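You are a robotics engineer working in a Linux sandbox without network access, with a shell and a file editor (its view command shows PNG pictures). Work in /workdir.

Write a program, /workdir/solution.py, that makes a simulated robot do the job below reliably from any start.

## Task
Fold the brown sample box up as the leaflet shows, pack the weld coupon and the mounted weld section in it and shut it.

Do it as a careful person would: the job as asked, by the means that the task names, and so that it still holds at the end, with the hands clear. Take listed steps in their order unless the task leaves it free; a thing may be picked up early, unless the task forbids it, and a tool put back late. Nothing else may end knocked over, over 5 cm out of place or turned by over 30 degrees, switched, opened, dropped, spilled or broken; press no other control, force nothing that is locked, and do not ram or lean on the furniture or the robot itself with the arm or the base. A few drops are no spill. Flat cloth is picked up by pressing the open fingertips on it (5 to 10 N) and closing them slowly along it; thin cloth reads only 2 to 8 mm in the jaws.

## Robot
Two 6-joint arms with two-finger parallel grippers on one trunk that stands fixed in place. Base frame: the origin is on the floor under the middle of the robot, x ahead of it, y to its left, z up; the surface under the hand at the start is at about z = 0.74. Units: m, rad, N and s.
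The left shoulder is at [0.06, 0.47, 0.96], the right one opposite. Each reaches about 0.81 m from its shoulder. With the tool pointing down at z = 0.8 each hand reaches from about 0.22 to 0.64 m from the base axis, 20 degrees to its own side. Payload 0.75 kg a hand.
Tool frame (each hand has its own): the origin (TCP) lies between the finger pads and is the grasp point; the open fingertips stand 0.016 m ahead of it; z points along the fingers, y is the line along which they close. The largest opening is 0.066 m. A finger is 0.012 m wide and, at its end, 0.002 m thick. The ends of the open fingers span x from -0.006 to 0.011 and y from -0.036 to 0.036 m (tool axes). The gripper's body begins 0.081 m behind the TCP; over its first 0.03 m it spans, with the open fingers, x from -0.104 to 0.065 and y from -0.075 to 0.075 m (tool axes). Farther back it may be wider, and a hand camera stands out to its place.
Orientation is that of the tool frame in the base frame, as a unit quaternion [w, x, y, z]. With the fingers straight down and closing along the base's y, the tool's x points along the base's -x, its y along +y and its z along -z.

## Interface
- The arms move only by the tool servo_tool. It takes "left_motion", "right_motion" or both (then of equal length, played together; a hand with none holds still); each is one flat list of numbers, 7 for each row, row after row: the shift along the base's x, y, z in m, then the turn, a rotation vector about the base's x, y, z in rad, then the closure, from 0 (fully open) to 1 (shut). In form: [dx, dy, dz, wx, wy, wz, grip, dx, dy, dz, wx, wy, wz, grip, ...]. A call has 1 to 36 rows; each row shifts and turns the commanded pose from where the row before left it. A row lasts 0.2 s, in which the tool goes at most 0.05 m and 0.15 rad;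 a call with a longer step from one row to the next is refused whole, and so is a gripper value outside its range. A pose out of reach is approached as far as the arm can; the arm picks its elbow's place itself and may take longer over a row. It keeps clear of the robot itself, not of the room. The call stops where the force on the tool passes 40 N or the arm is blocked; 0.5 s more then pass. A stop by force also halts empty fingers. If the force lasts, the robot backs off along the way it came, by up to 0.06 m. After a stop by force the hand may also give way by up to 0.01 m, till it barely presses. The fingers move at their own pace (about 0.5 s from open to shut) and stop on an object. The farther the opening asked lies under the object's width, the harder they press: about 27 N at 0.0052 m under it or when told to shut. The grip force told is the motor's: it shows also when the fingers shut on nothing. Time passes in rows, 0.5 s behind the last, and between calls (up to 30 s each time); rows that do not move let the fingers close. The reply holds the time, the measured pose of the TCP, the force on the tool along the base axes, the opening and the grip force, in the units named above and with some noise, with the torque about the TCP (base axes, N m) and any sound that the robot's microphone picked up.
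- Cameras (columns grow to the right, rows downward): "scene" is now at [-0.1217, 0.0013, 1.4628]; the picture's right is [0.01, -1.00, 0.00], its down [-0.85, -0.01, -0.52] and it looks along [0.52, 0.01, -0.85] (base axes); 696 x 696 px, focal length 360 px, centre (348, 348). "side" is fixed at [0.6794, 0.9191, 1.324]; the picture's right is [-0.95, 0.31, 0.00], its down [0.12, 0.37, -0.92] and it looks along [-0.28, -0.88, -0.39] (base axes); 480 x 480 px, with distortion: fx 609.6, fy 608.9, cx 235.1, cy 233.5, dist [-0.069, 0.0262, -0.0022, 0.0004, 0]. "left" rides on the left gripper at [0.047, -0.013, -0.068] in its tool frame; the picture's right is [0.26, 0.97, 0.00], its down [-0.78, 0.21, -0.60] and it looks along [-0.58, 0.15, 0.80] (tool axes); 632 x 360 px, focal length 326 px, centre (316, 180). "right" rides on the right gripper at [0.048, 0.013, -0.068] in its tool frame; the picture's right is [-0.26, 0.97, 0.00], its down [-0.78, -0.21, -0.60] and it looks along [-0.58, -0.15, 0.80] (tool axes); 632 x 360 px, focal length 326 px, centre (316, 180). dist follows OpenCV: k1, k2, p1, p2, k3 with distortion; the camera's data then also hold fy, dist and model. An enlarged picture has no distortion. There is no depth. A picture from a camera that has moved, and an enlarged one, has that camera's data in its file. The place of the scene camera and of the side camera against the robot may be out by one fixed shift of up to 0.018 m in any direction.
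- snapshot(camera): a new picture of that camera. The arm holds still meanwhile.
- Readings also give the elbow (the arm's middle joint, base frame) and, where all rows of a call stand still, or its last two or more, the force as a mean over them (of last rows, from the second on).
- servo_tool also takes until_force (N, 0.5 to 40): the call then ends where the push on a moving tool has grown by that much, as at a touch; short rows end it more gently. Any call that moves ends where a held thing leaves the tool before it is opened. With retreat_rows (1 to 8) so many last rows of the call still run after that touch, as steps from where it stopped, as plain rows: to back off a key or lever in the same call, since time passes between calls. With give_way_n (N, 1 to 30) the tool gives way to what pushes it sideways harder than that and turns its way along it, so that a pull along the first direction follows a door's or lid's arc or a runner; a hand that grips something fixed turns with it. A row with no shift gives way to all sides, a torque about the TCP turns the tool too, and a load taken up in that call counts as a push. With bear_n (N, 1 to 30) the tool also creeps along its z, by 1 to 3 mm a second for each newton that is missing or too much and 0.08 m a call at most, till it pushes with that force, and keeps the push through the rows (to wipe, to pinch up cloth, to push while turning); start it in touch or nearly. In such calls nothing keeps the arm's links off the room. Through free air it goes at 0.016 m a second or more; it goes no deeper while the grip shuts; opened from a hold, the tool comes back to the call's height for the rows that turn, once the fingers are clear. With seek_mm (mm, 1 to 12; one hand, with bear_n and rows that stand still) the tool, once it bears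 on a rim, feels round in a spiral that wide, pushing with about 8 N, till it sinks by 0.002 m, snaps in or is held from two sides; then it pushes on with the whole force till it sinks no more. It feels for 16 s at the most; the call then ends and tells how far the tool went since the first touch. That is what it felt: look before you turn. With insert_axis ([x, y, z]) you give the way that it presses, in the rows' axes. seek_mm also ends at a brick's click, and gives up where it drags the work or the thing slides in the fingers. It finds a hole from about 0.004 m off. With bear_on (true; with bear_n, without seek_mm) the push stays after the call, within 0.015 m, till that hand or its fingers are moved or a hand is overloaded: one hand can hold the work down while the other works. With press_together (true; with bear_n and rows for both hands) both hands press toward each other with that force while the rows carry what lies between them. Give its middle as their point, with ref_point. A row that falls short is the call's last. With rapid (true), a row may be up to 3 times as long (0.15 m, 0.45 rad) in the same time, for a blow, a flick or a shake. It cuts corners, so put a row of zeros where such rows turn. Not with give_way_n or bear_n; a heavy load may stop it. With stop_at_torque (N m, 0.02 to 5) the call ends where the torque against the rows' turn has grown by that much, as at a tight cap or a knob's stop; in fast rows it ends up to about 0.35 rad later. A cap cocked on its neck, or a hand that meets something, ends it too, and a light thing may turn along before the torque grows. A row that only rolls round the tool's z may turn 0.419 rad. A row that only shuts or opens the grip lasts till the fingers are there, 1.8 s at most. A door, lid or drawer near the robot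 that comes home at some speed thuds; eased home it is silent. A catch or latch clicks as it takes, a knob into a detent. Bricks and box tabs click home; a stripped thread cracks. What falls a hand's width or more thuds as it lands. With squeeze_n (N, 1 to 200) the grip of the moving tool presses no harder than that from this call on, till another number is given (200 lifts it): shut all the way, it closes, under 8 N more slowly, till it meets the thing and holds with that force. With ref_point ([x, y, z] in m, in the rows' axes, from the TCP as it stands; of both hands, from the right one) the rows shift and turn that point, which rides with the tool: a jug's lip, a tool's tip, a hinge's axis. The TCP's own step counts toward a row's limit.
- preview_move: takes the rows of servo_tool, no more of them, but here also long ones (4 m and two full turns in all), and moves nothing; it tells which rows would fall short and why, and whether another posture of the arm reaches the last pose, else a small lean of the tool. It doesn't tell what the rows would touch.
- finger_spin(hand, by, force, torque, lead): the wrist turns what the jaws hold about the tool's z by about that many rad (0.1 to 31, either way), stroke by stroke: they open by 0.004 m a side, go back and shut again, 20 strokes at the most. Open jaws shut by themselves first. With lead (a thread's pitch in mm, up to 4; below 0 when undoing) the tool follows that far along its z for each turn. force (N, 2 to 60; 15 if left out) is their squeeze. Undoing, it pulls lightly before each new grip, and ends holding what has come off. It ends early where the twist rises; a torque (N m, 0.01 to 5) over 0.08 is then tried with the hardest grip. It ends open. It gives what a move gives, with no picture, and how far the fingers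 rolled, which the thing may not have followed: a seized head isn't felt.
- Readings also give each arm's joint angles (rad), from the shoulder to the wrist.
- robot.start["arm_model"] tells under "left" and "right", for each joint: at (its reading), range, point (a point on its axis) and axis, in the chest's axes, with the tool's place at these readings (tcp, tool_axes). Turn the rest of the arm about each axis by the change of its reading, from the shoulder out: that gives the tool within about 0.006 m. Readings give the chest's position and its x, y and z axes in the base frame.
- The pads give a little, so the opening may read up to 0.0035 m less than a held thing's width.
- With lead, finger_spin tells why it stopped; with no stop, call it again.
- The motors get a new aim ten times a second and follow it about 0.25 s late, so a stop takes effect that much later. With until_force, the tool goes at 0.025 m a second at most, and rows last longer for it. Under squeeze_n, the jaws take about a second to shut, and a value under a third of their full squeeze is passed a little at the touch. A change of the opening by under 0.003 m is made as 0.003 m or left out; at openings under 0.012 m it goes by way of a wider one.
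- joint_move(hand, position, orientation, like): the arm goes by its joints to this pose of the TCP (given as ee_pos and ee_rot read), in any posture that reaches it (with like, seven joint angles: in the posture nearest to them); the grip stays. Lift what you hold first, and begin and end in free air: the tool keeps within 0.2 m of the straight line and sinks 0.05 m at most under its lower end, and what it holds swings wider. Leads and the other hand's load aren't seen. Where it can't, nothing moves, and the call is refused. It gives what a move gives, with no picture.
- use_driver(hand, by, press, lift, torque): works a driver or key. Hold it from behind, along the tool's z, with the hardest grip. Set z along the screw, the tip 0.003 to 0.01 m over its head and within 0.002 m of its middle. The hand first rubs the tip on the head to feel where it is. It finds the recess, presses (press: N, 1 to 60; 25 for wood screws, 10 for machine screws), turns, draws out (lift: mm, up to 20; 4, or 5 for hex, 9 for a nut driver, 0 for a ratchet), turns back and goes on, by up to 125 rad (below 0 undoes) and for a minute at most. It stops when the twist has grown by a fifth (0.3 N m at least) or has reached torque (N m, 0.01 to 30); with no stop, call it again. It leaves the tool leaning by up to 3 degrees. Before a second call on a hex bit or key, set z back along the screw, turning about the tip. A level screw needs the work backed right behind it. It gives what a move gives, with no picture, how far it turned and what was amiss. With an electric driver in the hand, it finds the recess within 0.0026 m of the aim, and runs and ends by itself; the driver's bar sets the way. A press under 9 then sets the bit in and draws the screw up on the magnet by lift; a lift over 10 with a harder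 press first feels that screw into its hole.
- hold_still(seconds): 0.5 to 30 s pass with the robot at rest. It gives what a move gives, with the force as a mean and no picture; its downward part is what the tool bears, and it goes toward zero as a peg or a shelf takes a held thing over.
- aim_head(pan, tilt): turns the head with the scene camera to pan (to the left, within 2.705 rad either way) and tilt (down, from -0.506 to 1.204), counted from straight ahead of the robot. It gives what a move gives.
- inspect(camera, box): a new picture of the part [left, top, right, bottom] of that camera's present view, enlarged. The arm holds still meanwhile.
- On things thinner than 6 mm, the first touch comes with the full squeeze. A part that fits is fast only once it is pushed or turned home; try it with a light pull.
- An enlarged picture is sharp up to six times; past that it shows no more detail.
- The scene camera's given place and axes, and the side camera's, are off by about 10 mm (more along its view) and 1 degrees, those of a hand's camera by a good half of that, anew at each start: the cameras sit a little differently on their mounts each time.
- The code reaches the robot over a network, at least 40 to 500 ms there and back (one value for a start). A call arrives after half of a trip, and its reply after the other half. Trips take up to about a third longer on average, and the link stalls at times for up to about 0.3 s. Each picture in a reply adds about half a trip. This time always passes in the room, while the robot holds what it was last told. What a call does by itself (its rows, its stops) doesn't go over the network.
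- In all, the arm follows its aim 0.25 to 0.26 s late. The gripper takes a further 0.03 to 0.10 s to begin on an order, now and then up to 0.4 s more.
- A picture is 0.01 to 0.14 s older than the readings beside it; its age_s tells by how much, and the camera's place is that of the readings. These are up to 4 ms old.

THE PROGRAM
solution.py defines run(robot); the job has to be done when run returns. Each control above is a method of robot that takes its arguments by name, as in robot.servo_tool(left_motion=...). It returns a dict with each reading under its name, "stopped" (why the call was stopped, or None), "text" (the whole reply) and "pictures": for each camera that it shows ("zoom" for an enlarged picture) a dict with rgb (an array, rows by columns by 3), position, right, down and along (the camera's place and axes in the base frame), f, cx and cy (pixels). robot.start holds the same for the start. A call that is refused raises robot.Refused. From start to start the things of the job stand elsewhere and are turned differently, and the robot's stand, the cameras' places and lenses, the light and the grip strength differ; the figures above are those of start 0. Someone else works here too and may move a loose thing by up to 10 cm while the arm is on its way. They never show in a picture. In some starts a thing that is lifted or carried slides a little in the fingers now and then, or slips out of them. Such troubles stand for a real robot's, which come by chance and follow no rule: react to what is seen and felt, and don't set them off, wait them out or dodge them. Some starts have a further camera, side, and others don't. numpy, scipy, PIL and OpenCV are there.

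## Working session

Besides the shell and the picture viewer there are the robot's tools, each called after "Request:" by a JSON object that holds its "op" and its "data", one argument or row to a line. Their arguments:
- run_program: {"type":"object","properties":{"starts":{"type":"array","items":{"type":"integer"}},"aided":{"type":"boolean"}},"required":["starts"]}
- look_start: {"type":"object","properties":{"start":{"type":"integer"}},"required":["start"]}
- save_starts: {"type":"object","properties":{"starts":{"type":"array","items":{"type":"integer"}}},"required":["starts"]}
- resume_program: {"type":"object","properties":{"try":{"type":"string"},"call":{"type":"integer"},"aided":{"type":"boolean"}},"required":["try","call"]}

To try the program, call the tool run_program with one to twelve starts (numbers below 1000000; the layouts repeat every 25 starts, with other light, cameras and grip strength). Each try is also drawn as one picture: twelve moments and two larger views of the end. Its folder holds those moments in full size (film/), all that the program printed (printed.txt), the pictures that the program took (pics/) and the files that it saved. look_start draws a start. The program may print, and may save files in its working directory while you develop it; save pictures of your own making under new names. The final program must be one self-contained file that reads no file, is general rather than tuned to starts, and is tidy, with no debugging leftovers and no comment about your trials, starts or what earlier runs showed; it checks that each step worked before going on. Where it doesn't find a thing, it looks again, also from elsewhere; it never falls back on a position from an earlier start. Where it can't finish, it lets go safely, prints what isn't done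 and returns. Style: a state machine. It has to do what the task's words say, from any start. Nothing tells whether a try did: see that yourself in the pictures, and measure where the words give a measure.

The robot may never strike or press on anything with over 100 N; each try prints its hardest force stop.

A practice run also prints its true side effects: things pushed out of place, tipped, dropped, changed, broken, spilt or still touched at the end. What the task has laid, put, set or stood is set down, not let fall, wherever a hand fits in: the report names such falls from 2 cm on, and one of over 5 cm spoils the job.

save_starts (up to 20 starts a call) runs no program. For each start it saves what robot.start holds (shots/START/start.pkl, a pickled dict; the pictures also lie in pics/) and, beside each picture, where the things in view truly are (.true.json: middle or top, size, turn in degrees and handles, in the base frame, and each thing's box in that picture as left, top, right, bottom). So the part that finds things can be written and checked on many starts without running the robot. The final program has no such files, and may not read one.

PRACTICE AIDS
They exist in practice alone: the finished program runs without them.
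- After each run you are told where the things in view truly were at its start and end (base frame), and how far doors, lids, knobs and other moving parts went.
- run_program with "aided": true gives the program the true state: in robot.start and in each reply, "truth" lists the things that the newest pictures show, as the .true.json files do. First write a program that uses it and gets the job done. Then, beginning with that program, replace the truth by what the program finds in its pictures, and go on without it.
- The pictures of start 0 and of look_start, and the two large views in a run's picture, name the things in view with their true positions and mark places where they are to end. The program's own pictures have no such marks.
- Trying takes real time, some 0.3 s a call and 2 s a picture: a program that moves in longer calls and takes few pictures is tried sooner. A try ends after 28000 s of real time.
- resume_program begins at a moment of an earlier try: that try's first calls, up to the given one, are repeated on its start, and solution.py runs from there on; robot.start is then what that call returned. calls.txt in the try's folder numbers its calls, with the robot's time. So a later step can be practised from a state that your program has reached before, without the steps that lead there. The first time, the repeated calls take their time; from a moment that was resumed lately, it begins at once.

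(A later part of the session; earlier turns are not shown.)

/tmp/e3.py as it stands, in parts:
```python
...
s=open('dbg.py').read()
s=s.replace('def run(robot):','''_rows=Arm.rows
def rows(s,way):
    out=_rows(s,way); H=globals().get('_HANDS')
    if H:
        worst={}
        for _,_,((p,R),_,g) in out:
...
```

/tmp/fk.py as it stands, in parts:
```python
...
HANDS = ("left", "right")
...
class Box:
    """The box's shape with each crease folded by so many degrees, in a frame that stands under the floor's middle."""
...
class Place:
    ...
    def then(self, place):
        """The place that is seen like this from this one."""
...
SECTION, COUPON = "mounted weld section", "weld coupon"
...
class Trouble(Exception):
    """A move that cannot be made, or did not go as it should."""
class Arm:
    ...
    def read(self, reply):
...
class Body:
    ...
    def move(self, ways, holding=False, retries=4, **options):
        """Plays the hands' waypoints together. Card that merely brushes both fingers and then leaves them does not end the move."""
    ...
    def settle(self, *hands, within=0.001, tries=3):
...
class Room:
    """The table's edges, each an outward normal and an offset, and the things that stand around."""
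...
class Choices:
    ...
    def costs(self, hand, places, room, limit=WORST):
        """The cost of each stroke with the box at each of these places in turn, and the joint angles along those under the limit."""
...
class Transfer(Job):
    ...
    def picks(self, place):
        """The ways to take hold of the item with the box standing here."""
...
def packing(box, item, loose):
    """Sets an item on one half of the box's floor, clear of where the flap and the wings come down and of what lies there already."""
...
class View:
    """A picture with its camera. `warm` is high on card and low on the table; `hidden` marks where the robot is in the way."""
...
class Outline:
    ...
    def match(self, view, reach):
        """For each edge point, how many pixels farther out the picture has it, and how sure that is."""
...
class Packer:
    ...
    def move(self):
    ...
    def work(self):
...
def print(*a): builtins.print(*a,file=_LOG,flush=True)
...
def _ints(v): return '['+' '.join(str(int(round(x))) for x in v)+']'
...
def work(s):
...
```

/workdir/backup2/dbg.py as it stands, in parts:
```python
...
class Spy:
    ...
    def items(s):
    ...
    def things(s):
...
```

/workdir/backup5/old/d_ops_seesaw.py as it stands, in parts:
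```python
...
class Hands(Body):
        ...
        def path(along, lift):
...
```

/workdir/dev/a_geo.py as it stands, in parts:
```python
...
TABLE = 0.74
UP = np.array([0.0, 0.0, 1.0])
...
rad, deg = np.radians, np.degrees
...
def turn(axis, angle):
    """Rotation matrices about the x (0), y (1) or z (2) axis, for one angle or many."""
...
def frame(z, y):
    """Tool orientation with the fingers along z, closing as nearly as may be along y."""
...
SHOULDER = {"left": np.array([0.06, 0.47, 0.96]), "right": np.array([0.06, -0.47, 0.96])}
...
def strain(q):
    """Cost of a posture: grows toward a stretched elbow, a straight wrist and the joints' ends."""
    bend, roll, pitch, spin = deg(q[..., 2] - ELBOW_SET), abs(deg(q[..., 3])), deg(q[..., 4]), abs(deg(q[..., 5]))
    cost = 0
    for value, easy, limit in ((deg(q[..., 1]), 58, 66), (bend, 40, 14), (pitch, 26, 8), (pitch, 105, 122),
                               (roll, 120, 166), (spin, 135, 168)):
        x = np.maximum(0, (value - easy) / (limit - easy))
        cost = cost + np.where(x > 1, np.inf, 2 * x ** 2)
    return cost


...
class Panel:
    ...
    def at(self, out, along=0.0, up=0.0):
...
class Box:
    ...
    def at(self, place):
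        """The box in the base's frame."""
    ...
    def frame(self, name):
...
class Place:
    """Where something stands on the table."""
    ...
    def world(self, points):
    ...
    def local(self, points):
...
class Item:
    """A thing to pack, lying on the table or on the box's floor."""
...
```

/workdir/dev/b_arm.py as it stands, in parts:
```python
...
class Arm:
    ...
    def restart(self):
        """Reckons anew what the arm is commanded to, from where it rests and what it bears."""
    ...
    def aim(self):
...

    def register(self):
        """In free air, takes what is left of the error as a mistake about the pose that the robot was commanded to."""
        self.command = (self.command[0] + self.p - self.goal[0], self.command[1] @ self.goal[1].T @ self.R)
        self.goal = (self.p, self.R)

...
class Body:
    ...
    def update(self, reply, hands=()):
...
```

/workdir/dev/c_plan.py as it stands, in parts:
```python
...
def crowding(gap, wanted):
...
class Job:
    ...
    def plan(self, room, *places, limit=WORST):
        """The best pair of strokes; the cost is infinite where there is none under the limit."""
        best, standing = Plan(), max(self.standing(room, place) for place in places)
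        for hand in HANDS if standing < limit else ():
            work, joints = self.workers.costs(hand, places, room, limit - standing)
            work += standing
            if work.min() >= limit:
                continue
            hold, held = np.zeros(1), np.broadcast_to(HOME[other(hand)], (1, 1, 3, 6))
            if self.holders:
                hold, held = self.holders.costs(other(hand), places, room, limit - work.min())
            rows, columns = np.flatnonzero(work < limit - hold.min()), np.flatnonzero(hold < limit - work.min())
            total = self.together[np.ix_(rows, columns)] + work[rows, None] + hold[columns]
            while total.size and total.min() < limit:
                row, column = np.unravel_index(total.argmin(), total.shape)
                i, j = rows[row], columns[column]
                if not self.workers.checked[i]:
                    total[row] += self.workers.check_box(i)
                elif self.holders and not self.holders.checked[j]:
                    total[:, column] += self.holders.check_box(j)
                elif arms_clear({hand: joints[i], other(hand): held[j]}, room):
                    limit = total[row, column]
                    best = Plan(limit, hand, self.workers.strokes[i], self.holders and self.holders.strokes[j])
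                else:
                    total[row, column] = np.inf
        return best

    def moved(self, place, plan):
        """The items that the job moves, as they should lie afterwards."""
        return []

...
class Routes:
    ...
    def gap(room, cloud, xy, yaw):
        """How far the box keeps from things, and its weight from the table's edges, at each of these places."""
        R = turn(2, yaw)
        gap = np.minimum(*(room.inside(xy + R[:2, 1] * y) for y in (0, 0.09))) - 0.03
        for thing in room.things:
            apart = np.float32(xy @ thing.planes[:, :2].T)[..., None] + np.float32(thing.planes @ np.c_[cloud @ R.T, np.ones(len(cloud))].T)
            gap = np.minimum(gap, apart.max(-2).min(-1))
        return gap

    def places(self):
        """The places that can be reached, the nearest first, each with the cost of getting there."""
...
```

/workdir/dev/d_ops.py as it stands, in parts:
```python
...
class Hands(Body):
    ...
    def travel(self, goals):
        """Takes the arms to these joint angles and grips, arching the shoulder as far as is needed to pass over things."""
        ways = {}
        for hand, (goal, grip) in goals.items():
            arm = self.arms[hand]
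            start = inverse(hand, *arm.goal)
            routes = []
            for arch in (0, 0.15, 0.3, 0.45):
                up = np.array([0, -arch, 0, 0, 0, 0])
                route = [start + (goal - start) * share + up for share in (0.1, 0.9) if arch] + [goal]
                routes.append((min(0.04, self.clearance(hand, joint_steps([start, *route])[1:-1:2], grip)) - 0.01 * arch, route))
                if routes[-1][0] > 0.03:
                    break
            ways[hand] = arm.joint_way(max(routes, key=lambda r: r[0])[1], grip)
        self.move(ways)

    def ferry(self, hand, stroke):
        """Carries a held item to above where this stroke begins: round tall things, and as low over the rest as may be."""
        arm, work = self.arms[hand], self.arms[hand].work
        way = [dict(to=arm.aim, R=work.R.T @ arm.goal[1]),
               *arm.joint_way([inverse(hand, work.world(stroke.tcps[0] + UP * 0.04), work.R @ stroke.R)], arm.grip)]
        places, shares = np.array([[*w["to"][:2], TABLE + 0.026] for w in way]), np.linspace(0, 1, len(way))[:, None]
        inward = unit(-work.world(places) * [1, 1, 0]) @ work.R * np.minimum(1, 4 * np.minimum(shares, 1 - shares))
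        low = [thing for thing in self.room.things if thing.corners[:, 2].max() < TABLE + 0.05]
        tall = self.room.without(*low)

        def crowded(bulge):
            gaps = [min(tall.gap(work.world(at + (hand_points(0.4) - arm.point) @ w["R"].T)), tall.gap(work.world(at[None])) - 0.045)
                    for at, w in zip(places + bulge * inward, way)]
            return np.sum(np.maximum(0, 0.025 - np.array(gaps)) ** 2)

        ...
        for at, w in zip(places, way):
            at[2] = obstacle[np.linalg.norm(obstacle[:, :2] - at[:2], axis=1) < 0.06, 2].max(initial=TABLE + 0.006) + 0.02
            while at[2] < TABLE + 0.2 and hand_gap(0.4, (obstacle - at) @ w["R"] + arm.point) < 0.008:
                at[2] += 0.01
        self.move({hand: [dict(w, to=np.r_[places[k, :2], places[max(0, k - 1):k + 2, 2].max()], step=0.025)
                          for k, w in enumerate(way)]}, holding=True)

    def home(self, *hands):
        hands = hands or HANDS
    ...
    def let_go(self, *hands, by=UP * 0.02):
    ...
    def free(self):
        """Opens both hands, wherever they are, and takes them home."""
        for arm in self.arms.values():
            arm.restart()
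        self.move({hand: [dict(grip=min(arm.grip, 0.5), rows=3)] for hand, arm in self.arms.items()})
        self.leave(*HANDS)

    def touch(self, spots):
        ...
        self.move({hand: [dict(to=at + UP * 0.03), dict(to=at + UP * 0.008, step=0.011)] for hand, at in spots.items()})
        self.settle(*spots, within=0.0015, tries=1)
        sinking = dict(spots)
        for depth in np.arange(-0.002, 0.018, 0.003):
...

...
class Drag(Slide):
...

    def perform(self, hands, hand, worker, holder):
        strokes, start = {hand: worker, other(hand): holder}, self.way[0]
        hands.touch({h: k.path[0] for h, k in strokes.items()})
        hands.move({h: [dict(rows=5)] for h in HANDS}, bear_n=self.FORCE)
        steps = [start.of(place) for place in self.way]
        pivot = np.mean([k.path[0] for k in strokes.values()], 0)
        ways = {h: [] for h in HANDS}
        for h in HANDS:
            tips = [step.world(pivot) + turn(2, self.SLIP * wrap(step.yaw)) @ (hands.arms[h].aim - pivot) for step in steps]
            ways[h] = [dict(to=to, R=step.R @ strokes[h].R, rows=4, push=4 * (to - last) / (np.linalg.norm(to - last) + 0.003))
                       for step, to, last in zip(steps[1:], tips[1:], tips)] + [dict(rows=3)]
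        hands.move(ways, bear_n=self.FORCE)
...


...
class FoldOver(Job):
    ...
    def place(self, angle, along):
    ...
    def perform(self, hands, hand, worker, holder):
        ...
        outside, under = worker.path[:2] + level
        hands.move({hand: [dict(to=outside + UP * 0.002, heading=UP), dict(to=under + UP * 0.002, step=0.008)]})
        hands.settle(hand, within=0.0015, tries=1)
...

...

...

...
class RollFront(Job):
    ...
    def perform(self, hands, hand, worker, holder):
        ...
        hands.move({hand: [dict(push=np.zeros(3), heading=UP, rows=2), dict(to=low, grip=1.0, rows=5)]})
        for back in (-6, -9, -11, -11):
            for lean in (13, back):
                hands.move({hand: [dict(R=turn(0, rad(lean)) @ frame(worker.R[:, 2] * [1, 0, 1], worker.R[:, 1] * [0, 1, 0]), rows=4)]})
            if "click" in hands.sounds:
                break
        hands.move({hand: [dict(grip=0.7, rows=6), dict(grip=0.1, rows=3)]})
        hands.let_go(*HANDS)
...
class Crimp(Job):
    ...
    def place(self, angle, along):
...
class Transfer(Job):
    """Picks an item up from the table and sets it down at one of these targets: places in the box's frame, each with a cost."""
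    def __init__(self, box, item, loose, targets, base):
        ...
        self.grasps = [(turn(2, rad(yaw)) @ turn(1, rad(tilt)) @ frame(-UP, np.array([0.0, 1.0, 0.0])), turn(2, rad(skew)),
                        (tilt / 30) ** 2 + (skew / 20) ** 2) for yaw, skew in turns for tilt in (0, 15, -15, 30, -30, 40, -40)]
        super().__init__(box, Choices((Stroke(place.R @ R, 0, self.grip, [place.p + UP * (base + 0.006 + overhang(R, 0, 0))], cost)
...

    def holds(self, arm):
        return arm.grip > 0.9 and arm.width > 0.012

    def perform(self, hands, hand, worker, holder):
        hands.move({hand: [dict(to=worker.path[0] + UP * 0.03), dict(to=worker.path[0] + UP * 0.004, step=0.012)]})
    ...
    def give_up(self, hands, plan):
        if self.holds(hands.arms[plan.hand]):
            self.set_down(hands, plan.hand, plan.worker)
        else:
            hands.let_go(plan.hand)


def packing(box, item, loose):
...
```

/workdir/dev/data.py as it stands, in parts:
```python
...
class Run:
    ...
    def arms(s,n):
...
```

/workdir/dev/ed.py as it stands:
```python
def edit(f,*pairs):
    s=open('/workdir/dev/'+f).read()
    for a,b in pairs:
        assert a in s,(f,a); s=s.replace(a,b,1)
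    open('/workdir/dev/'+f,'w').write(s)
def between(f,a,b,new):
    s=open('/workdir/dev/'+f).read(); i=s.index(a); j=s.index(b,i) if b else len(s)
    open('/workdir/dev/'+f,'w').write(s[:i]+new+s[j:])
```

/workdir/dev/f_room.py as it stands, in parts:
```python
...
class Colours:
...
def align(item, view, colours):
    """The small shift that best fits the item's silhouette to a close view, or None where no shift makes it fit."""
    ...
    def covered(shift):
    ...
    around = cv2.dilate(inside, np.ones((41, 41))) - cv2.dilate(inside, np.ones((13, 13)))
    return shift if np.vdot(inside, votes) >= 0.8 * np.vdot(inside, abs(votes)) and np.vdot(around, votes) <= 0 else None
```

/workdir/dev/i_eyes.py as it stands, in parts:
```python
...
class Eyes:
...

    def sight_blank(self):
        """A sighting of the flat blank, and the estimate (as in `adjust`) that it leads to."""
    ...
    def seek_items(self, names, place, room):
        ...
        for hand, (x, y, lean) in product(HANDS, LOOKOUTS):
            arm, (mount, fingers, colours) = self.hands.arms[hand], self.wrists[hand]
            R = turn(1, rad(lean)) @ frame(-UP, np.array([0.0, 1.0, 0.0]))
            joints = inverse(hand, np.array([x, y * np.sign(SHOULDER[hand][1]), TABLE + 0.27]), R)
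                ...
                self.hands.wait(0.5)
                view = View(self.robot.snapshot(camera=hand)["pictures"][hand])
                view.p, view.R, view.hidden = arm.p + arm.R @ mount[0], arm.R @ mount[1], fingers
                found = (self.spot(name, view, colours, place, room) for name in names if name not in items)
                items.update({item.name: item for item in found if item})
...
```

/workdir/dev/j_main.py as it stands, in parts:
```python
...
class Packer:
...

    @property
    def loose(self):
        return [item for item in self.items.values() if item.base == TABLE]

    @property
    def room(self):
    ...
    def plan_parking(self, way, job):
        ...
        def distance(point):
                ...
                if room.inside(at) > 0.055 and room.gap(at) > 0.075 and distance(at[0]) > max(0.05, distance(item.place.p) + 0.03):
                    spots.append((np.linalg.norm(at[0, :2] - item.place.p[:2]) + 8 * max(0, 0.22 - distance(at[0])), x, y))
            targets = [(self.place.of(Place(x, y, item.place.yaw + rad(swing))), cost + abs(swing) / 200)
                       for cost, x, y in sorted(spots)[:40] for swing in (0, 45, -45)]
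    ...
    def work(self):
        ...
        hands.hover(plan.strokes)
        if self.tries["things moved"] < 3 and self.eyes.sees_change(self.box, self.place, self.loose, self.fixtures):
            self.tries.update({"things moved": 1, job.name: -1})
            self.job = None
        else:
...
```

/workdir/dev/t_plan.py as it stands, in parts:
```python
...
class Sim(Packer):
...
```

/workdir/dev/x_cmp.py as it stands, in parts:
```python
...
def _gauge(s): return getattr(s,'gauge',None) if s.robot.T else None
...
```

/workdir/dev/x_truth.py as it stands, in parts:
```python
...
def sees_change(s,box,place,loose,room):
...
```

```bash
cd /workdir/runs; cat > /tmp/q.py <<'EOF'
import re,glob,collections,numpy as np
A=collections.defaultdict(list); F=[]; T=[]
for f in sorted(glob.glob('/workdir/runs/05[789]_*/out.txt')):
    L=open(f).read().split('\n'); job=''; prev=''
    for i,l in enumerate(L):
        m=re.match(r'  do \d+ t=\d+ cpu=\d+ (\w+)',l)
        if m: job=m[1]
        m=re.match(r'(\d+) (\w+) ',l)
        if not m: continue
        E=[np.array(e.split(),int) for e in re.findall(r' e\[([^]]*)\]',l)]
        nxt=re.match(r'(\d+) (\w+) ',L[i+1]); nxt=nxt[2] if nxt else ''
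        if m[2]=='touch' and prev not in('touch',) and not(prev=='settle' and pp=='touch'): A[job]+= [(e[2],f[14:26],m[1]) for e in E]
        if m[2]=='ferry' and nxt!='ferry': F+=[(int(np.linalg.norm(e)),f[14:26],m[1]) for e in E]
        if m[2]=='travel' and nxt!='travel' and '117' not in f: T+=[(int(np.linalg.norm(e)),f[14:26],m[1]) for e in E]
        pp,prev=prev,m[2]
for k,v in A.items(): print(k,len(v),[(int(a),b,c) for a,b,c in sorted(v)[-4:]])
print(sorted(F)[-8:]); print(sorted(T)[-8:])
EOF
python3 /tmp/q.py
```

```text
Drag 162 [(161, '059_start117', '174'), (165, '059_start117', '174'), (237, '059_start117', '190'), (238, '059_start117', '190')]
RaiseLid 58 [(1, '059_start123', '79'), (2, '057_start9/o', '145'), (2, '059_start110', '93'), (2, '059_start117', '86')]
FoldOver 289 [(6, '057_start9/o', '279'), (6, '058_start104', '514'), (6, '059_start115', '481'), (6, '059_start120', '631')]
Transfer 77 [(5, '058_start119', '719'), (5, '059_start120', '279'), (9, '059_start100', '824'), (36, '059_start100', '819')]
FoldEar 96 [(3, '057_start1/o', '255'), (3, '057_start9/o', '331'), (3, '059_start102', '281'), (3, '059_start117', '513')]
RollFront 24 [(2, '059_start100', '470'), (3, '058_start104', '349'), (4, '057_start9/o', '434'), (4, '059_start110', '357')]
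CreaseBack 25 [(2, '058_start121', '582'), (3, '059_start122', '623'), (4, '059_start120', '726'), (5, '059_start100', '743')]
Nudge 12 [(0, '057_start1/o', '650'), (1, '058_start113', '715'), (3, '057_start9/o', '827'), (3, '058_start118', '680')]
Shut 22 [(2, '059_start114', '736'), (3, '057_start3/o', '665'), (4, '059_start105', '698'), (5, '058_start104', '702')]
SeatTabs 12 [(2, '059_start117', '488'), (2, '059_start122', '386'), (2, '059_start123', '504'), (3, '059_start124', '367')]
[(7, '059_start100', '822'), (7, '059_start102', '118'), (17, '059_start100', '817'), (145, '058_start112', '613'), (202, '059_start123', '129'), (340, '058_start108', '687'), (376, '059_start102', '647'), (419, '059_start122', '649')]
[(18, '059_start123', '263'), (19, '059_start123', '216'), (21, '057_start9/o', '123'), (21, '058_start112', '108'), (23, '057_start9/o', '201'), (23, '058_start119', '203'), (24, '057_start9/o', '201'), (29, '059_start100', '120')]
```

```bash
cd /workdir/runs; grep -n "  item\|Transfer\|MOVED\|cannot" 059_start117/out.txt | cut -c1-170; for r in 059_start100 059_start102 058_start118; do echo $r; grep -n "  item\|MOVED" $r/out.txt | grep -v " in err" | cut -c1-120; done; cd /workdir/dev; cat t_plan.py
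```

```text
42:  item 68 mounted weld section (622,-93,0)  err 1mm -0d tilt 0
43:  item 68 weld coupon (629,121,98)  err 1mm 1d tilt 0
86:  do 112 t=246 cpu=29 Transfer mounted weld section 6.1 (441,-15,176)  r dir-146 tilt30 q[35 62 49 -4 39 7] |
96:  item 123 mounted weld section (674,-88,0)  err 15mm -0d tilt 0
97:  do 123 t=278 cpu=37 Transfer weld coupon 3.3 (441,-15,176)  l dir117 tilt40 q[-23 61 56 -44 40 -107] |
115:  item 143 weld coupon (695,269,142)  err 2mm 0d tilt 0
711:  do 769 t=1778 cpu=206 Transfer weld coupon 1.5 (465,-17,96)  l dir-134 tilt30 q[-14 60 54 -19 39 -144] |
728:  item 788 weld coupon (433,-50,96) in err 2mm 0d tilt 0
729:cannot go on: the hands cannot reach the box for 'mounted weld section'
059_start100
43:  item 69 mounted weld section (381,5,0)  err 2mm 0d tilt 0
44:  item 69 weld coupon (429,86,0)  err 3mm 0d tilt 0
62:  item 88 mounted weld section (541,267,0)  err 4mm 0d tilt 0
81:  item 108 weld coupon (569,147,178)  err 4mm -2d tilt 0
241:  item 276 weld coupon (523,133,10)  err 3mm 0d tilt 0
259:  item 295 weld coupon (602,178,10)  err 4mm 0d tilt 0
059_start102
42:  item 68 mounted weld section (571,236,0)  err 2mm -0d tilt 0
43:  item 68 weld coupon (502,351,20)  err 3mm 1d tilt 0
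104:  item 132 mounted weld section (600,447,0)  err 1mm -0d tilt 0
592:  item 642 weld coupon (530,407,22)  err 2mm 2d tilt 0
603:  item 653 weld coupon (540,369,32)  err 2mm -0d tilt 0
058_start118
43:  item 69 mounted weld section (546,218,0)  err 3mm 0d tilt 0
44:  item 69 weld coupon (410,283,114)  err 3mm 0d tilt 0
561:  item 621 mounted weld section (606,175,0)  err 3mm 0d tilt 0
"""planner dry run with ideal outcomes: t_plan.py STARTS (or run names); NOISE=seed shifts the estimates"""
import os; os.environ['LIB']='a_geo.py b_arm.py c_plan.py d_ops.py e_see.py f_room.py g_cal.py h_box.py i_eyes.py j_main.py'
exec(open('/workdir/dev/lib.py').read())
import time
R=pickle.load(open('/workdir/dev/rooms2.pkl','rb'))
SH={'right ':'R','left ':'L','front ':'f','back ':'b','inner wall':'roll','mounted weld section':'sec','weld coupon':'cou','side':'s','ear':'e','wing':'w','wall':'w'}
def short(n):
    for a,b in SH.items(): n=n.replace(a,b)
    return n
class Sim(Packer):
    def __init__(s,n):
        c=None
        if not n.isdigit(): c=pickle.load(open(f'/workdir/runs/{n}/state.pkl','rb')); n=n.split('start')[1]
        n=int(n); E,L,T=R[n%25]; s.tries=Counter(); s.box=Box(); b=T['brown sample box']; seed=int(os.environ.get('NOISE',0)); s.rng=np.random.default_rng(n+100*seed)
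        G=Place(*s.rng.normal(0,0.005,2)*(seed>0)); L=Place(*(np.array(L)+s.rng.normal(0,[0.004,0.004,0.015])*(seed>0)))
        s.fixtures=Room(E,[Solid(G.then(L).world(LEAFLET),1)])
        if c: G=Place(*c['gauge']); s.fixtures=Room(c['edges'],[Solid(t,1) for t in c['things']])
        s.place=G.then(Place(*b['centre'][:2],rad(b['yaw']))); s.items={k:Item(k,G.then(Place(*T[k]['centre'][:2],rad(T[k]['yaw'])))) for k in SIZES}; s.folded=set(); s.barred=[]; s.eyes=s.hands=s; s.sounds=''; s.job=s.goal=None; s.out=[]
    def bare_table(s,spots): return spots[s.fixtures.inside(spots)>0.05]
    def look(s):
        s.job=None; s.box=Box({k:np.float64(v) for k,v in s.box.angles.items()}); s.box=s.loaded(SIZES)
        return s.move if s.goal and s.place.apart(s.goal)>0.03 else s.choose
    def work(s):
        j,p=s.job,s.plan
        if j.way:
            new=j.way[-1].then(Place(*s.rng.normal(0,0.003,2),s.rng.normal(0,0.02)))
            for k,i in s.items.items():
                if i.base>TABLE: s.items[k]=Item(k,new.then(s.place.of(i.place)),i.base)
            s.place=new; s.out.append(f"{type(j).__name__[0]}{p.cost:.0f}({new.p[0]*100:.0f},{new.p[1]*100:.0f},{deg(new.yaw)%360:.0f})")
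        else:
            s.items.update({i.name:i for i in j.moved(s.place,p)})
            s.out.append(('PARK-' if getattr(j,'base',0)==TABLE else '')+f"{short(j.name)}:{p.cost:.1f}")
        s.sounds+='click'*(j.name=='tabs'); s.box=j.outcome; return s.look
    def finish(s): return None
    def run(s):
        st=s.choose; s.t0=time.process_time()
        try:
            while st:
                st=st()
                if len(s.out)>60 or time.process_time()-s.t0>240: raise Stuck('endless')
        except Stuck as e: s.out.append('STUCK '+str(e))
if __name__=='__main__':
  for n in sys.argv[1:]:
    t=time.process_time(); s=Sim(n); s.run(); print(n,f'{time.process_time()-t:.0f}s',' '.join(s.out),flush=True)
```

```bash
cd /workdir/dev; cat > /tmp/e.py <<'EOF'
exec(open('/workdir/dev/ed.py').read())
edit('a_geo.py',("(deg(q[..., 1]), 58, 66)","(deg(q[..., 1]), 58, 68)"))
edit('c_plan.py',("""            total = self.together[np.ix_(rows, columns)] + work[rows, None] + hold[columns]
""","""            total = self.together[np.ix_(rows, columns)] + work[rows, None] + hold[columns]
            for end in (0, -1) if self.holders else ():
                a, b = (places[end].world(paths[:, end])[:, 1] for paths in (self.workers.paths[rows], self.holders.paths[columns]))
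                uncrossed = (a[:, None] - b) * np.sign(SHOULDER[hand][1])
                total += crowding(uncrossed + 0.11, 0.06)
"""),
("""    def moved(self, place, plan):
        \"\"\"The items that""","""    def lines_up(self, eyes, plan):
        \"\"\"Whether a last look from close by finds the work where it should be.\"\"\"
        return True

    def moved(self, place, plan):
        \"\"\"The items that"""))
edit('d_ops.py',("""        self.move(ways)

    def ferry(self, hand, stroke):
        \"\"\"Carries a held item to above where this stroke begins: round tall things, and as low over the rest as may be.\"\"\"
""","""        self.move(ways)
        self.expect_free(goals, 0.06)

    def expect_free(self, hands, within):
        for hand in hands:
            if np.linalg.norm(self.arms[hand].error) > within:
                raise Trouble(f"the {hand} hand has been held up on its way")

    def ferry(self, hand, stroke, held, margin):
        \"\"\"Carries a held item, its corners given in the tool's axes, to above this stroke: round tall things and low over the rest.\"\"\"
"""),
("""            at[2] = obstacle[np.linalg.norm(obstacle[:, :2] - at[:2], axis=1) < 0.06, 2].max(initial=TABLE + 0.006) + 0.02
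""","""            below = obstacle[np.linalg.norm(obstacle[:, :2] - at[:2], axis=1) < 0.06, 2].max(initial=TABLE + 0.003)
            at[2] = below + margin - (held @ w["R"][2]).min()
"""),
("""                          for k, w in enumerate(way)]}, holding=True)
""","""                          for k, w in enumerate(way)]}, holding=True)
        self.expect_free([hand], 0.014)
"""),
("""        self.settle(*spots, within=0.0015, tries=1)
""","""        self.expect_free(spots, 0.018)
        self.settle(*spots, within=0.0015, tries=1)
"""),
("[dict(to=outside + UP * 0.002, heading=UP), dict(to=under + UP * 0.002, step=0.008)]","[dict(to=outside + UP * 0.005, heading=UP, rows=2), dict(to=under + UP * 0.003, step=0.008)]"),
("""        for back in (-6, -9, -11, -11):
            for lean in (13, back):
                hands.move({hand: [dict(R=turn(0, rad(lean)) @ frame(worker.R[:, 2] * [1, 0, 1], worker.R[:, 1] * [0, 1, 0]), rows=4)]})
""","""        upright = frame(worker.R[:, 2] * [1, 0, 1], worker.R[:, 1] * [0, 1, 0])
        for back in (-6, -9, -11, -11):
            for lean in (13, back):
                hands.move({hand: [dict(R=turn(0, rad(lean)) @ upright, rows=4)]})
"""),
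("[dict(grip=0.7, rows=6), dict(grip=0.1, rows=3)]","[dict(R=upright, grip=0.85, rows=4), dict(grip=0.7, rows=3), dict(grip=0.1, rows=3)]"),
("""                        (tilt / 30) ** 2 + (skew / 20) ** 2) for yaw, skew in turns for tilt in (0, 15, -15, 30, -30, 40, -40)]""",
"""                        min(2, (tilt / 30) ** 2) + (skew / 20) ** 2) for yaw, skew in turns for tilt in (0, 15, -15, 30, -30, 40, -40, 48, -48)]"""),
("""    def perform(self, hands, hand, worker, holder):
        hands.move({hand: [dict(to=worker.path[0] + UP * 0.03), dict(to=worker.path[0] + UP * 0.004, step=0.012)]})
        hands.settle(hand, within=0.002, tries=2)
        hands.move({hand: [dict(to=worker.path[0], step=0.004), dict(grip=1.0, rows=5)]})
        if not self.holds(hands.arms[hand]):
            raise Trouble(f"the {self.name} is not in the jaws")
        self.set_down(hands, hand, worker.put)

    def set_down(self, hands, hand, stroke):
        hands.ferry(hand, stroke)
""","""    def lines_up(self, eyes, plan):
        \"\"\"Comes down over the item and shifts the grasp to where the hand's camera shows it.\"\"\"
        arm, grasp = eyes.hands.arms[plan.hand], plan.worker
        eyes.hands.move({plan.hand: [dict(to=grasp.path[0] + UP * 0.035, step=0.03), {}, {}]})
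        shift = align(self.item, *eyes.hand_view(plan.hand))
        if shift is not None:
            self.item = Item(self.name, Place(*(self.item.place.p + shift)[:2], self.item.place.yaw))
            grasp.path = grasp.path + shift @ arm.work.R
        return shift is not None

    def perform(self, hands, hand, worker, holder):
        arm = hands.arms[hand]
        hands.move({hand: [dict(to=worker.path[0] + UP * 0.03), dict(to=worker.path[0] + UP * 0.004, step=0.012)]})
        hands.expect_free([hand], 0.008)
        hands.settle(hand, within=0.002, tries=2)
        hands.move({hand: [dict(to=worker.path[0], step=0.004), dict(grip=1.0, rows=5)]})
        if not self.holds(arm):
            raise Trouble(f"the {self.name} is not in the jaws")
        self.set_down(hands, hand, worker, worker.put, 0.013)

    def set_down(self, hands, hand, grasp, stroke, margin):
        hands.ferry(hand, stroke, (hands.arms[hand].work.local(self.item.corners) - grasp.path[0]) @ grasp.R, margin)
"""),
("""            self.set_down(hands, plan.hand, plan.worker)
""","""            hands.let_go(plan.hand)
            self.set_down(hands, plan.hand, plan.worker, plan.worker, 0.03)
"""))
edit('f_room.py',("""    return shift if np.vdot(inside, votes) >= 0.8 * np.vdot(inside, abs(votes)) and np.vdot(around, votes) <= 0 else None""",
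"""    filled = np.vdot(inside, votes) > 0.8 * max(np.vdot(inside, abs(votes)), 0.4 * np.vdot(covered(0), abs(votes)))
    return shift if filled and np.vdot(around, votes) <= 0 and abs(shift).max() < 0.0175 else None"""))
edit('i_eyes.py',("""    def sight_blank(self):""","""    def hand_view(self, hand):
        \"\"\"A view from one hand's camera, and the colours as that camera has them.\"\"\"
        arm, (mount, fingers, colours) = self.hands.arms[hand], self.wrists[hand]
        view = View(self.robot.snapshot(camera=hand)["pictures"][hand])
        view.p, view.R, view.hidden = arm.p + arm.R @ mount[0], arm.R @ mount[1], fingers
        return view, colours

    def sight_blank(self):"""),
("""            arm, (mount, fingers, colours) = self.hands.arms[hand], self.wrists[hand]
            R = turn""","""            R = turn"""),
("""                view = View(self.robot.snapshot(camera=hand)["pictures"][hand])
                view.p, view.R, view.hidden = arm.p + arm.R @ mount[0], arm.R @ mount[1], fingers
                found""","""                view, colours = self.hand_view(hand)
                found"""))
EOF
python3 /tmp/e.py; cat > /tmp/q.py <<'EOF'
import re,glob,collections,numpy as np
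A=[];B=[]
for f in sorted(glob.glob('/workdir/runs/05[789]_*/out.txt')):
    L=open(f).read().split('\n'); job=''; prev=''
    for i,l in enumerate(L):
        m=re.match(r'  do \d+ t=\d+ cpu=\d+ (\w+)',l)
        if m: job=m[1]
        m=re.match(r'(\d+) (\w+) ',l)
        if not m: continue
        E=[np.array(e.split(),int) for e in re.findall(r' e\[([^]]*)\]',l)]
        if m[2]=='touch' and prev not in('touch',) and not(prev=='settle' and pp=='touch') and '117' not in f: A+= [(int(np.linalg.norm(e)),job,f[14:26],m[1]) for e in E]
        if job=='Transfer' and m[2]=='perform' and prev=='travel': B+=[(int(np.linalg.norm(e)),e.tolist(),f[14:26],m[1]) for e in E]
        pp,prev=prev,m[2]
print(sorted(A)[-8:]); print(sorted(B)[-8:])
EOF
python3 /tmp/q.py
```

```text
[(7, 'Drag', '057_start9/o', '190'), (7, 'Drag', '059_start100', '216'), (7, 'FoldEar', '057_start9/o', '485'), (7, 'FoldOver', '058_start104', '514'), (7, 'Transfer', '059_start120', '279'), (8, 'FoldOver', '059_start115', '481'), (10, 'Transfer', '059_start100', '824'), (38, 'Transfer', '059_start100', '819')]
[(4, [1, 4, -2], '059_start120', '273'), (4, [4, -1, -2], '058_start108', '219'), (4, [4, 0, 0], '059_start114', '704'), (4, [4, 1, 0], '059_start100', '91'), (5, [-4, 3, 3], '059_start124', '662'), (5, [3, 2, -4], '059_start120', '748'), (8, [-3, 0, 8], '059_start100', '266'), (9, [-1, 2, 9], '059_start102', '634')]
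```

```bash
cd /workdir/dev; cat > /tmp/e.py <<'EOF'
exec(open('/workdir/dev/ed.py').read())
edit('b_arm.py',("""    def register(self):""","""    @property
    def holds_item(self):
        return self.grip > 0.9 and self.width > 0.015

    def register(self):"""))
edit('d_ops.py',("""    def holds(self, arm):
        return arm.grip > 0.9 and arm.width > 0.012

""",""),("if not self.holds(arm):","if not arm.holds_item:"),("if not self.holds(hands.arms[hand]):","if not hands.arms[hand].holds_item:"),
("""        if self.holds(hands.arms[plan.hand]):
            hands.let_go(plan.hand)
            self.set_down(hands, plan.hand, plan.worker, plan.worker, 0.03)
        else:
            hands.let_go(plan.hand)
""","""        hands.let_go(plan.hand)
        if hands.arms[plan.hand].holds_item:
            self.set_down(hands, plan.hand, plan.worker, plan.worker, 0.03)
"""),
("""        \"\"\"Opens both hands, wherever they are, and takes them home.\"\"\"
        for arm in self.arms.values():
            arm.restart()
""","""        \"\"\"Opens both hands, wherever they are, and takes them home. A held item is first lowered till it rests.\"\"\"
        for hand, arm in self.arms.items():
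            arm.restart()
            if arm.holds_item:
                with suppress(Trouble):
                    self.move({hand: [dict(to=np.r_[arm.aim[:2], TABLE + 0.008], step=0.005)]}, holding=True, until_force=20)
                self.move({hand: [dict(grip=0.2, rows=3)]})
"""))
edit('j_main.py',("""        if self.tries["things moved"] < 3 and self.eyes.sees_change(self.box, self.place, self.loose, self.fixtures):
            self.tries.update({"things moved": 1, job.name: -1})
""","""        if self.tries["things moved"] < 3 and (self.eyes.sees_change(self.box, self.place, self.loose, self.fixtures)
                                               or not job.lines_up(self.eyes, plan)):
            self.tries.update({"things moved": 1, job.name: -1})
            self.items.pop(job.name, None)
"""),
("""                    spots.append((np.linalg.norm(at[0, :2] - item.place.p[:2]) + 8 * max(0, 0.22 - distance(at[0])), x, y))
""","""                    reach = min(np.linalg.norm(shoulder[:2] - (x, y)) for shoulder in SHOULDER.values())
                    spots.append((np.linalg.norm(item.place.p[:2] - (x, y)) + 8 * max(0, 0.22 - distance(at[0])) + 8 * max(0, reach - 0.63), x, y))
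"""))
open('/workdir/dev/x_cmp.py','a').write('''
_lu=Transfer.lines_up
def lines_up(s,eyes,plan):
    p=s.item.place.p; ok=_lu(s,eyes,plan); r=eyes.robot; e=''
    if _gauge(eyes) and s.name in r.T: e=f"err {np.linalg.norm(eyes.gauge.then(Place(*r.T[s.name]['centre'][:2])).p-s.item.place.p)*1000:.0f}"
    print('  wrist',r.n,s.name,_ints((s.item.place.p-p)*1000) if ok else 'MOVED',e); return ok
Transfer.lines_up=lines_up
''')
EOF
python3 /tmp/e.py; cat x_truth.py x_fake.py fake.py; cat /tmp/all.sh
```

```text
def find_box(s,before,after,way,room):
    r=s.robot; s.view(np.vstack([way[-1].world(b.cloud()) for b in (before,after)]),0.05); n=r.n; s.view(NEARBY)
    keep('box',n=n,before=before.angles,after=after.angles,way=[tup(p) for p in way],T=dict(r.T))
    print('  look',r.n,r.news())
    return Box({k:np.float64(v) for k,v in {**after.angles,**r.angles()}.items()}),s.gauge.then(r.place())
def find_items(s,box,place,room,known):
    r=s.robot; out={}
    for n in SIZES:
        t=r.T[n]; P=s.gauge.then(Place(*t['centre'][:2],rad(t['yaw']))); out[n]=Item(n,P,TABLE+CARD*bool(abs(place.local(P.p)).max()<0.08))
        if n not in known or known[n].place.apart(P)>0.004: s.view(out[n].corners,0.05); keep('item',n=r.n,name=n,T=dict(r.T))
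        if n not in known or known[n].place.apart(P)>0.004: print('  item',n,pl(P),t['tilt'],pl(known[n].place) if n in known else '')
    return out
def sees_change(s,box,place,loose,room):
    r=s.robot; s.view(NEARBY); keep('hover',n=r.n,angles=box.angles,place=tup(place),T=dict(r.T))
    moved=s.gauge.then(r.place()).apart(place)>0.005 or any(np.linalg.norm(s.gauge.world(np.array(r.T[i.name]['centre']))[:2]-i.place.p[:2])>0.005 for i in loose)
    if moved: print('  MOVED',r.n)
    return moved
Eyes.find_box,Eyes.find_items,Eyes.sees_change=find_box,find_items,sees_change

def _fcal(s,room):
    first,x=s.sight_blank(); s.hands.work_at(Place(*x[:3]),Box(),room)
    for h in HANDS:
        for q in viewpoints(h,Place(*x[:3]),room): s.hands.travel({h:(q,0.0)}); print('  vp',h,_ints(deg(q)),_ints(forward(h,q)[0]*1000))
        s.hands.home(h)
    return s.robot.place()
Eyes.calibrate=_fcal
_w2=Packer.work
def _fwork(s):
    j=s.job; p=s.plan; n=_w2(s); r=s.hands.robot; T=r.r.s['truth']; inv={v:k for k,v in TN.items()}
    T[:]=[t for t in T if 'now' not in t]+[{'name':'brown sample box '+inv.get(k,k),'now':a,'pivot':[9,9,9]} for k,a in j.outcome.angles.items()]
    for t in T:
        if t['name']=='brown sample box': t['centre'][:2]=j.way[-1].p[:2]; t['yaw']=deg(j.way[-1].yaw)
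        if t['name']==j.name: G=j.moved(s.place,p)[0].place; t['centre'][:2]=G.p[:2]; t['yaw']=deg(G.yaw)
        elif t['name'] in s.items and s.items[t['name']].base>TABLE: P=j.way[-1].then(j.way[0].of(s.items[t['name']].place)); t['centre'][:2]=P.p[:2]; t['yaw']=deg(P.yaw)
    return n
Packer.work=_fwork
Eyes.bare_table=lambda s,p: p
Transfer.holds=lambda s,a: True
"""kinematic stand-in that only catches Python errors: fake.py [start]"""
import sys,os,json,glob,pickle,runpy,numpy as np
from scipy.spatial.transform import Rotation as Rot
os.environ['FAKE']='1'
st=int(sys.argv[1]) if len(sys.argv)>1 else 10
class Fake:
    class Refused(Exception): pass
    def __init__(s):
        s.start=pickle.load(open(f'/workdir/shots/{st}/start.pkl','rb'))
        d=json.load(open(f'/workdir/shots/{st}/pics/000_scene.true.json')); s.start['truth']=d if isinstance(d,list) else d['things']
        if len(sys.argv)>4:
            for t in s.start['truth']:
                if t['name']=='brown sample box': t['centre'][:2]=map(float,sys.argv[2:4]); t['yaw']=float(sys.argv[4])
                for a in sys.argv[5:]:
                    if t['name'].endswith(a.split('=')[0].replace('_',' ')): t['now']=float(a.split('=')[1])
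        for f in glob.glob(f'/workdir/shots/{st}/pics/*.true.json'): s.start['truth']+=[t for t in json.load(open(f))['things'] if t['name'] not in [u['name'] for u in s.start['truth']]]
        s.s=dict(s.start); s.s['text']=''; s.s['stopped']=None
        s.P={h:np.array(s.s[h+'_ee_pos']) for h in('left','right')}; s.R={h:Rot.from_quat(np.roll(s.s[h+'_ee_rot'],-1)) for h in s.P}
    def servo_tool(s,**k):
        for h in s.P:
            if h+'_motion' not in k: continue
            M=np.array(k[h+'_motion']).reshape(-1,7); assert len(M)<=36 and np.isfinite(M).all()
            assert np.linalg.norm(M[:,:3],axis=1).max()<=.05 and np.linalg.norm(M[:,3:6],axis=1).max()<=.15 and 0<=M[:,6].min() and M[:,6].max()<=1
            for r in M: s.P[h]=s.P[h]+r[:3]; s.R[h]=Rot.from_rotvec(r[3:6])*s.R[h]
            p=s.P[h].copy(); w=0.033*(1-M[-1,6]); low=min(s.R[h].apply([0,y,0.016])[2] for y in(w,-w)); p[2]=max(p[2],0.742-low)
            s.s[h+'_ee_pos']=p.tolist(); s.s[h+'_ee_rot']=np.roll(s.R[h].as_quat(),1).tolist(); s.s[h+'_gripper_width']=2*w
        return dict(s.s)
    def inspect(s,**k): return {**s.s,'pictures':{'zoom':s.start['pictures']['scene']}}
    def __getattr__(s,n): return lambda **k: dict(s.s)
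D=os.environ.get('DIR','/tmp/fake'); os.makedirs(D,exist_ok=True); os.chdir(D)
for f in glob.glob('*'): os.remove(f)
runpy.run_path(os.environ.get('SOL','/workdir/solution.py'))['run'](Fake())
for s in "$@"; do DIR=/tmp/fk$s SOL=/tmp/fk.py OMP_NUM_THREADS=1 timeout 900 nice python3 /workdir/dev/fake.py $s > /tmp/fk$s.err 2>&1; done
```

```bash
cd /workdir/dev; sed -i 's/^Transfer.holds=.*/Arm.holds_item=property(lambda a: a.grip>0.9)\nEyes.hand_view=lambda s,h: (0,0)\nalign=lambda *a: np.zeros(3)/' x_fake.py; cat [a-j]_*.py dbg.py x_truth.py x_fake.py > /tmp/fk.py; (DIR=/tmp/fk5 SOL=/tmp/fk.py OMP_NUM_THREADS=1 python3 fake.py 5; grep -v "^[0-9]" /tmp/fk5/out.txt | grep -v "look\|  vp" | cut -c1-150 | tail -30) > /tmp/o1 2>&1 &
cat > /tmp/q.py <<'EOF'
src=open('/workdir/dev/t_plan.py').read().split("if __name__")[0]; exec(src)
s=Sim('059_start117'); s.box=Box({k:90. for k in ('right side','left side','right front ear','left front ear','front wall','wall top','inner wall','right back ear','left back ear')}|{'lid':20,'back wall':18,'flap':60,'right wing':90,'left wing':90})
for xy in ((0.689,-0.087),(0.67,-0.05),(0.645,0),(0.66,0),(0.7,-0.1),(0.72,-0.15),(0.74,-0.2)):
    it=Item(SECTION,Place(*xy)); T=packing(s.box,it,[it]); P=Place(.465,-.017,rad(96))
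    pk=T.picks(P)
    print(xy,[[ '%.1f'%pk.costs(h,[P],room)[0].min() for h in HANDS] for room in (s.fixtures,Room())])
print([t.corners[[0,3,4,7],:2].round(2).tolist() for t in s.fixtures.things[1:]])
EOF
OMP_NUM_THREADS=1 python3 /tmp/q.py; wait; cat /tmp/o1
```

```text
(0.689, -0.087) [['inf', 'inf'], ['inf', 'inf']]
(0.67, -0.05) [['inf', 'inf'], ['inf', 'inf']]
(0.645, 0) [['inf', 'inf'], ['inf', 'inf']]
(0.66, 0) [['inf', 'inf'], ['inf', 'inf']]
(0.7, -0.1) [['inf', 'inf'], ['inf', 'inf']]
(0.72, -0.15) [['inf', 'inf'], ['inf', 'inf']]
(0.74, -0.2) [['inf', '8.4'], ['inf', '8.4']]
[[[0.65, -0.14], [0.83, -0.22], [0.48, -0.52], [0.65, -0.6]]]
  do 34 t=0 cpu=5 RaiseLid lid 0.3 (414,3,164)  r dir-90 tilt12 q[29 20 131 23 22 24] | l dir120 tilt30 q[-57 57 61 -17 34 -116] |
  do 57 t=0 cpu=9 Drag move the box 0.6 (414,3,164) ->(474,-87,154) l dir0 tilt0 q[-56 39 93 0 49 -130] | r dir-135 tilt20 q[43 53 66 -7 42 16] |
  do 74 t=0 cpu=10 FoldOver right side 1.3 (474,-87,154)  l dir180 tilt42 q[-67 43 94 71 28 -12] | r dir-30 tilt30 q[16 32 107 35 57 51] |
  do 112 t=0 cpu=12 Carry move the box 0.0 (474,-87,154) ->(374,-27,214) r dir0 tilt3 q[50 43 78 3 60 -17] |
  do 125 t=0 cpu=13 FoldOver left side 1.3 (374,-27,214)  l dir30 tilt50 q[-28 58 66 -56 68 -134] | r dir-90 tilt30 q[21 49 72 31 70 63] |
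  do 166 t=0 cpu=13 FoldEar left front ear 1.1 (374,-27,214)  l dir-84 tilt10 q[-46 46 74 1 70 21] | r dir180 tilt15 q[51 35 102 -9 29 114] |
  do 186 t=0 cpu=15 Carry move the box 0.0 (374,-27,214) ->(494,-27,154) r dir0 tilt3 q[54 35 93 1 54 -71] |
  do 199 t=0 cpu=15 FoldEar right front ear 0.8 (494,-27,154)  l dir-96 tilt10 q[-45 48 68 10 66 -126] | r dir-90 tilt30 q[34 46 85 34 27 62] |
  do 220 t=0 cpu=16 FoldOver front wall 1.5 (494,-27,154)  l dir120 tilt42 q[-22 56 65 -51 50 28] | r dir-90 tilt15 q[33 26 112 16 30 105] |
  do 259 t=0 cpu=16 RollFront inner wall 0.8 (494,-27,154)  l dir180 tilt14 q[-32 48 64 2 54 -7] | r dir-60 tilt30 q[34 50 76 38 45 68] |
  do 297 t=0 cpu=17 SeatTabs tabs 0.4 (494,-27,154)  l dir120 tilt56 q[-31 54 73 -77 44 -113] |
  do 316 t=0 cpu=17 SeatTabs tabs 0.4 (494,-27,154)  l dir120 tilt56 q[-31 54 73 -77 44 -113] |
  do 335 t=0 cpu=17 SeatTabs tabs 0.4 (494,-27,154)  l dir120 tilt56 q[-31 54 73 -77 44 -113] |
  do 354 t=0 cpu=21 Carry move the box 0.0 (494,-27,154) ->(394,-57,174) r dir180 tilt0 q[53 54 56 0 70 -11] |
  do 367 t=0 cpu=21 FoldEar left back ear 0.5 (394,-57,174)  r dir102 tilt10 q[38 48 69 -9 69 -54] | l dir120 tilt15 q[-60 50 72 -2 44 128] |
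  do 390 t=0 cpu=30 Carry move the box 0.0 (394,-57,174) ->(394,3,214) l dir90 tilt0 q[-56 50 65 0 66 -50] |
  do 403 t=0 cpu=30 FoldEar right back ear 2.2 (394,3,214)  r dir78 tilt20 q[53 41 86 -19 66 130] | l dir30 tilt15 q[-44 52 66 -17 58 -71] |
  do 424 t=0 cpu=35 Carry move the box 0.0 (394,3,214) ->(434,93,164) l dir90 tilt0 q[-58 41 81 0 58 -93] |
  do 437 t=0 cpu=36 FoldOver flap 0.7 (434,93,164)  r dir-75 tilt50 q[15 33 124 85 48 -49] | l dir150 tilt30 q[-67 51 66 18 36 -120] |
  do 473 t=0 cpu=37 FoldOver left wing 1.3 (434,93,164)  r dir-45 tilt50 q[19 58 65 51 76 -64] | l dir150 tilt30 q[-66 51 68 18 34 30] |
  do 510 t=0 cpu=44 Carry move the box 0.4 (434,93,164) ->(534,-147,84) r dir-90 tilt15 q[62 55 55 4 55 -14] |
  do 523 t=0 cpu=44 FoldOver right wing 0.8 (534,-147,84)  l dir180 tilt50 q[-48 42 101 -92 35 38] | r dir30 tilt15 q[38 32 105 22 42 86] |
  do 559 t=0 cpu=57 Carry move the box 0.0 (534,-147,84) ->(494,-117,54) r dir0 tilt0 q[26 46 72 0 62 32] |
  do 572 t=0 cpu=62 CreaseBack back wall 3.3 (494,-117,54)  r dir90 tilt40 q[20 55 65 32 86 -134] | l dir-150 tilt30 q[-51 56 63 -31 43 -89] |
  do 597 t=0 cpu=68 Carry move the box 0.0 (494,-117,54) ->(454,33,54) r dir0 tilt0 q[32 39 85 0 56 -112] |
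  do 610 t=0 cpu=69 Transfer weld coupon 0.0 (454,33,54)  l dir0 tilt0 q[-26 37 95 0 48 -18] |
  do 632 t=0 cpu=73 Carry move the box 0.3 (454,33,54) ->(514,153,4) l dir0 tilt0 q[-58 60 44 0 76 -22] |
  do 645 t=0 cpu=74 Transfer mounted weld section 0.2 (514,153,4)  l dir103 tilt15 q[-49 34 103 7 57 19] |
  do 668 t=0 cpu=74 Shut shut 1.4 (514,153,4)  l dir-90 tilt30 q[13 30 98 -34 61 29] | r dir75 tilt50 q[45 61 54 54 32 -125] |
done: the box is folded, packed and shut
```

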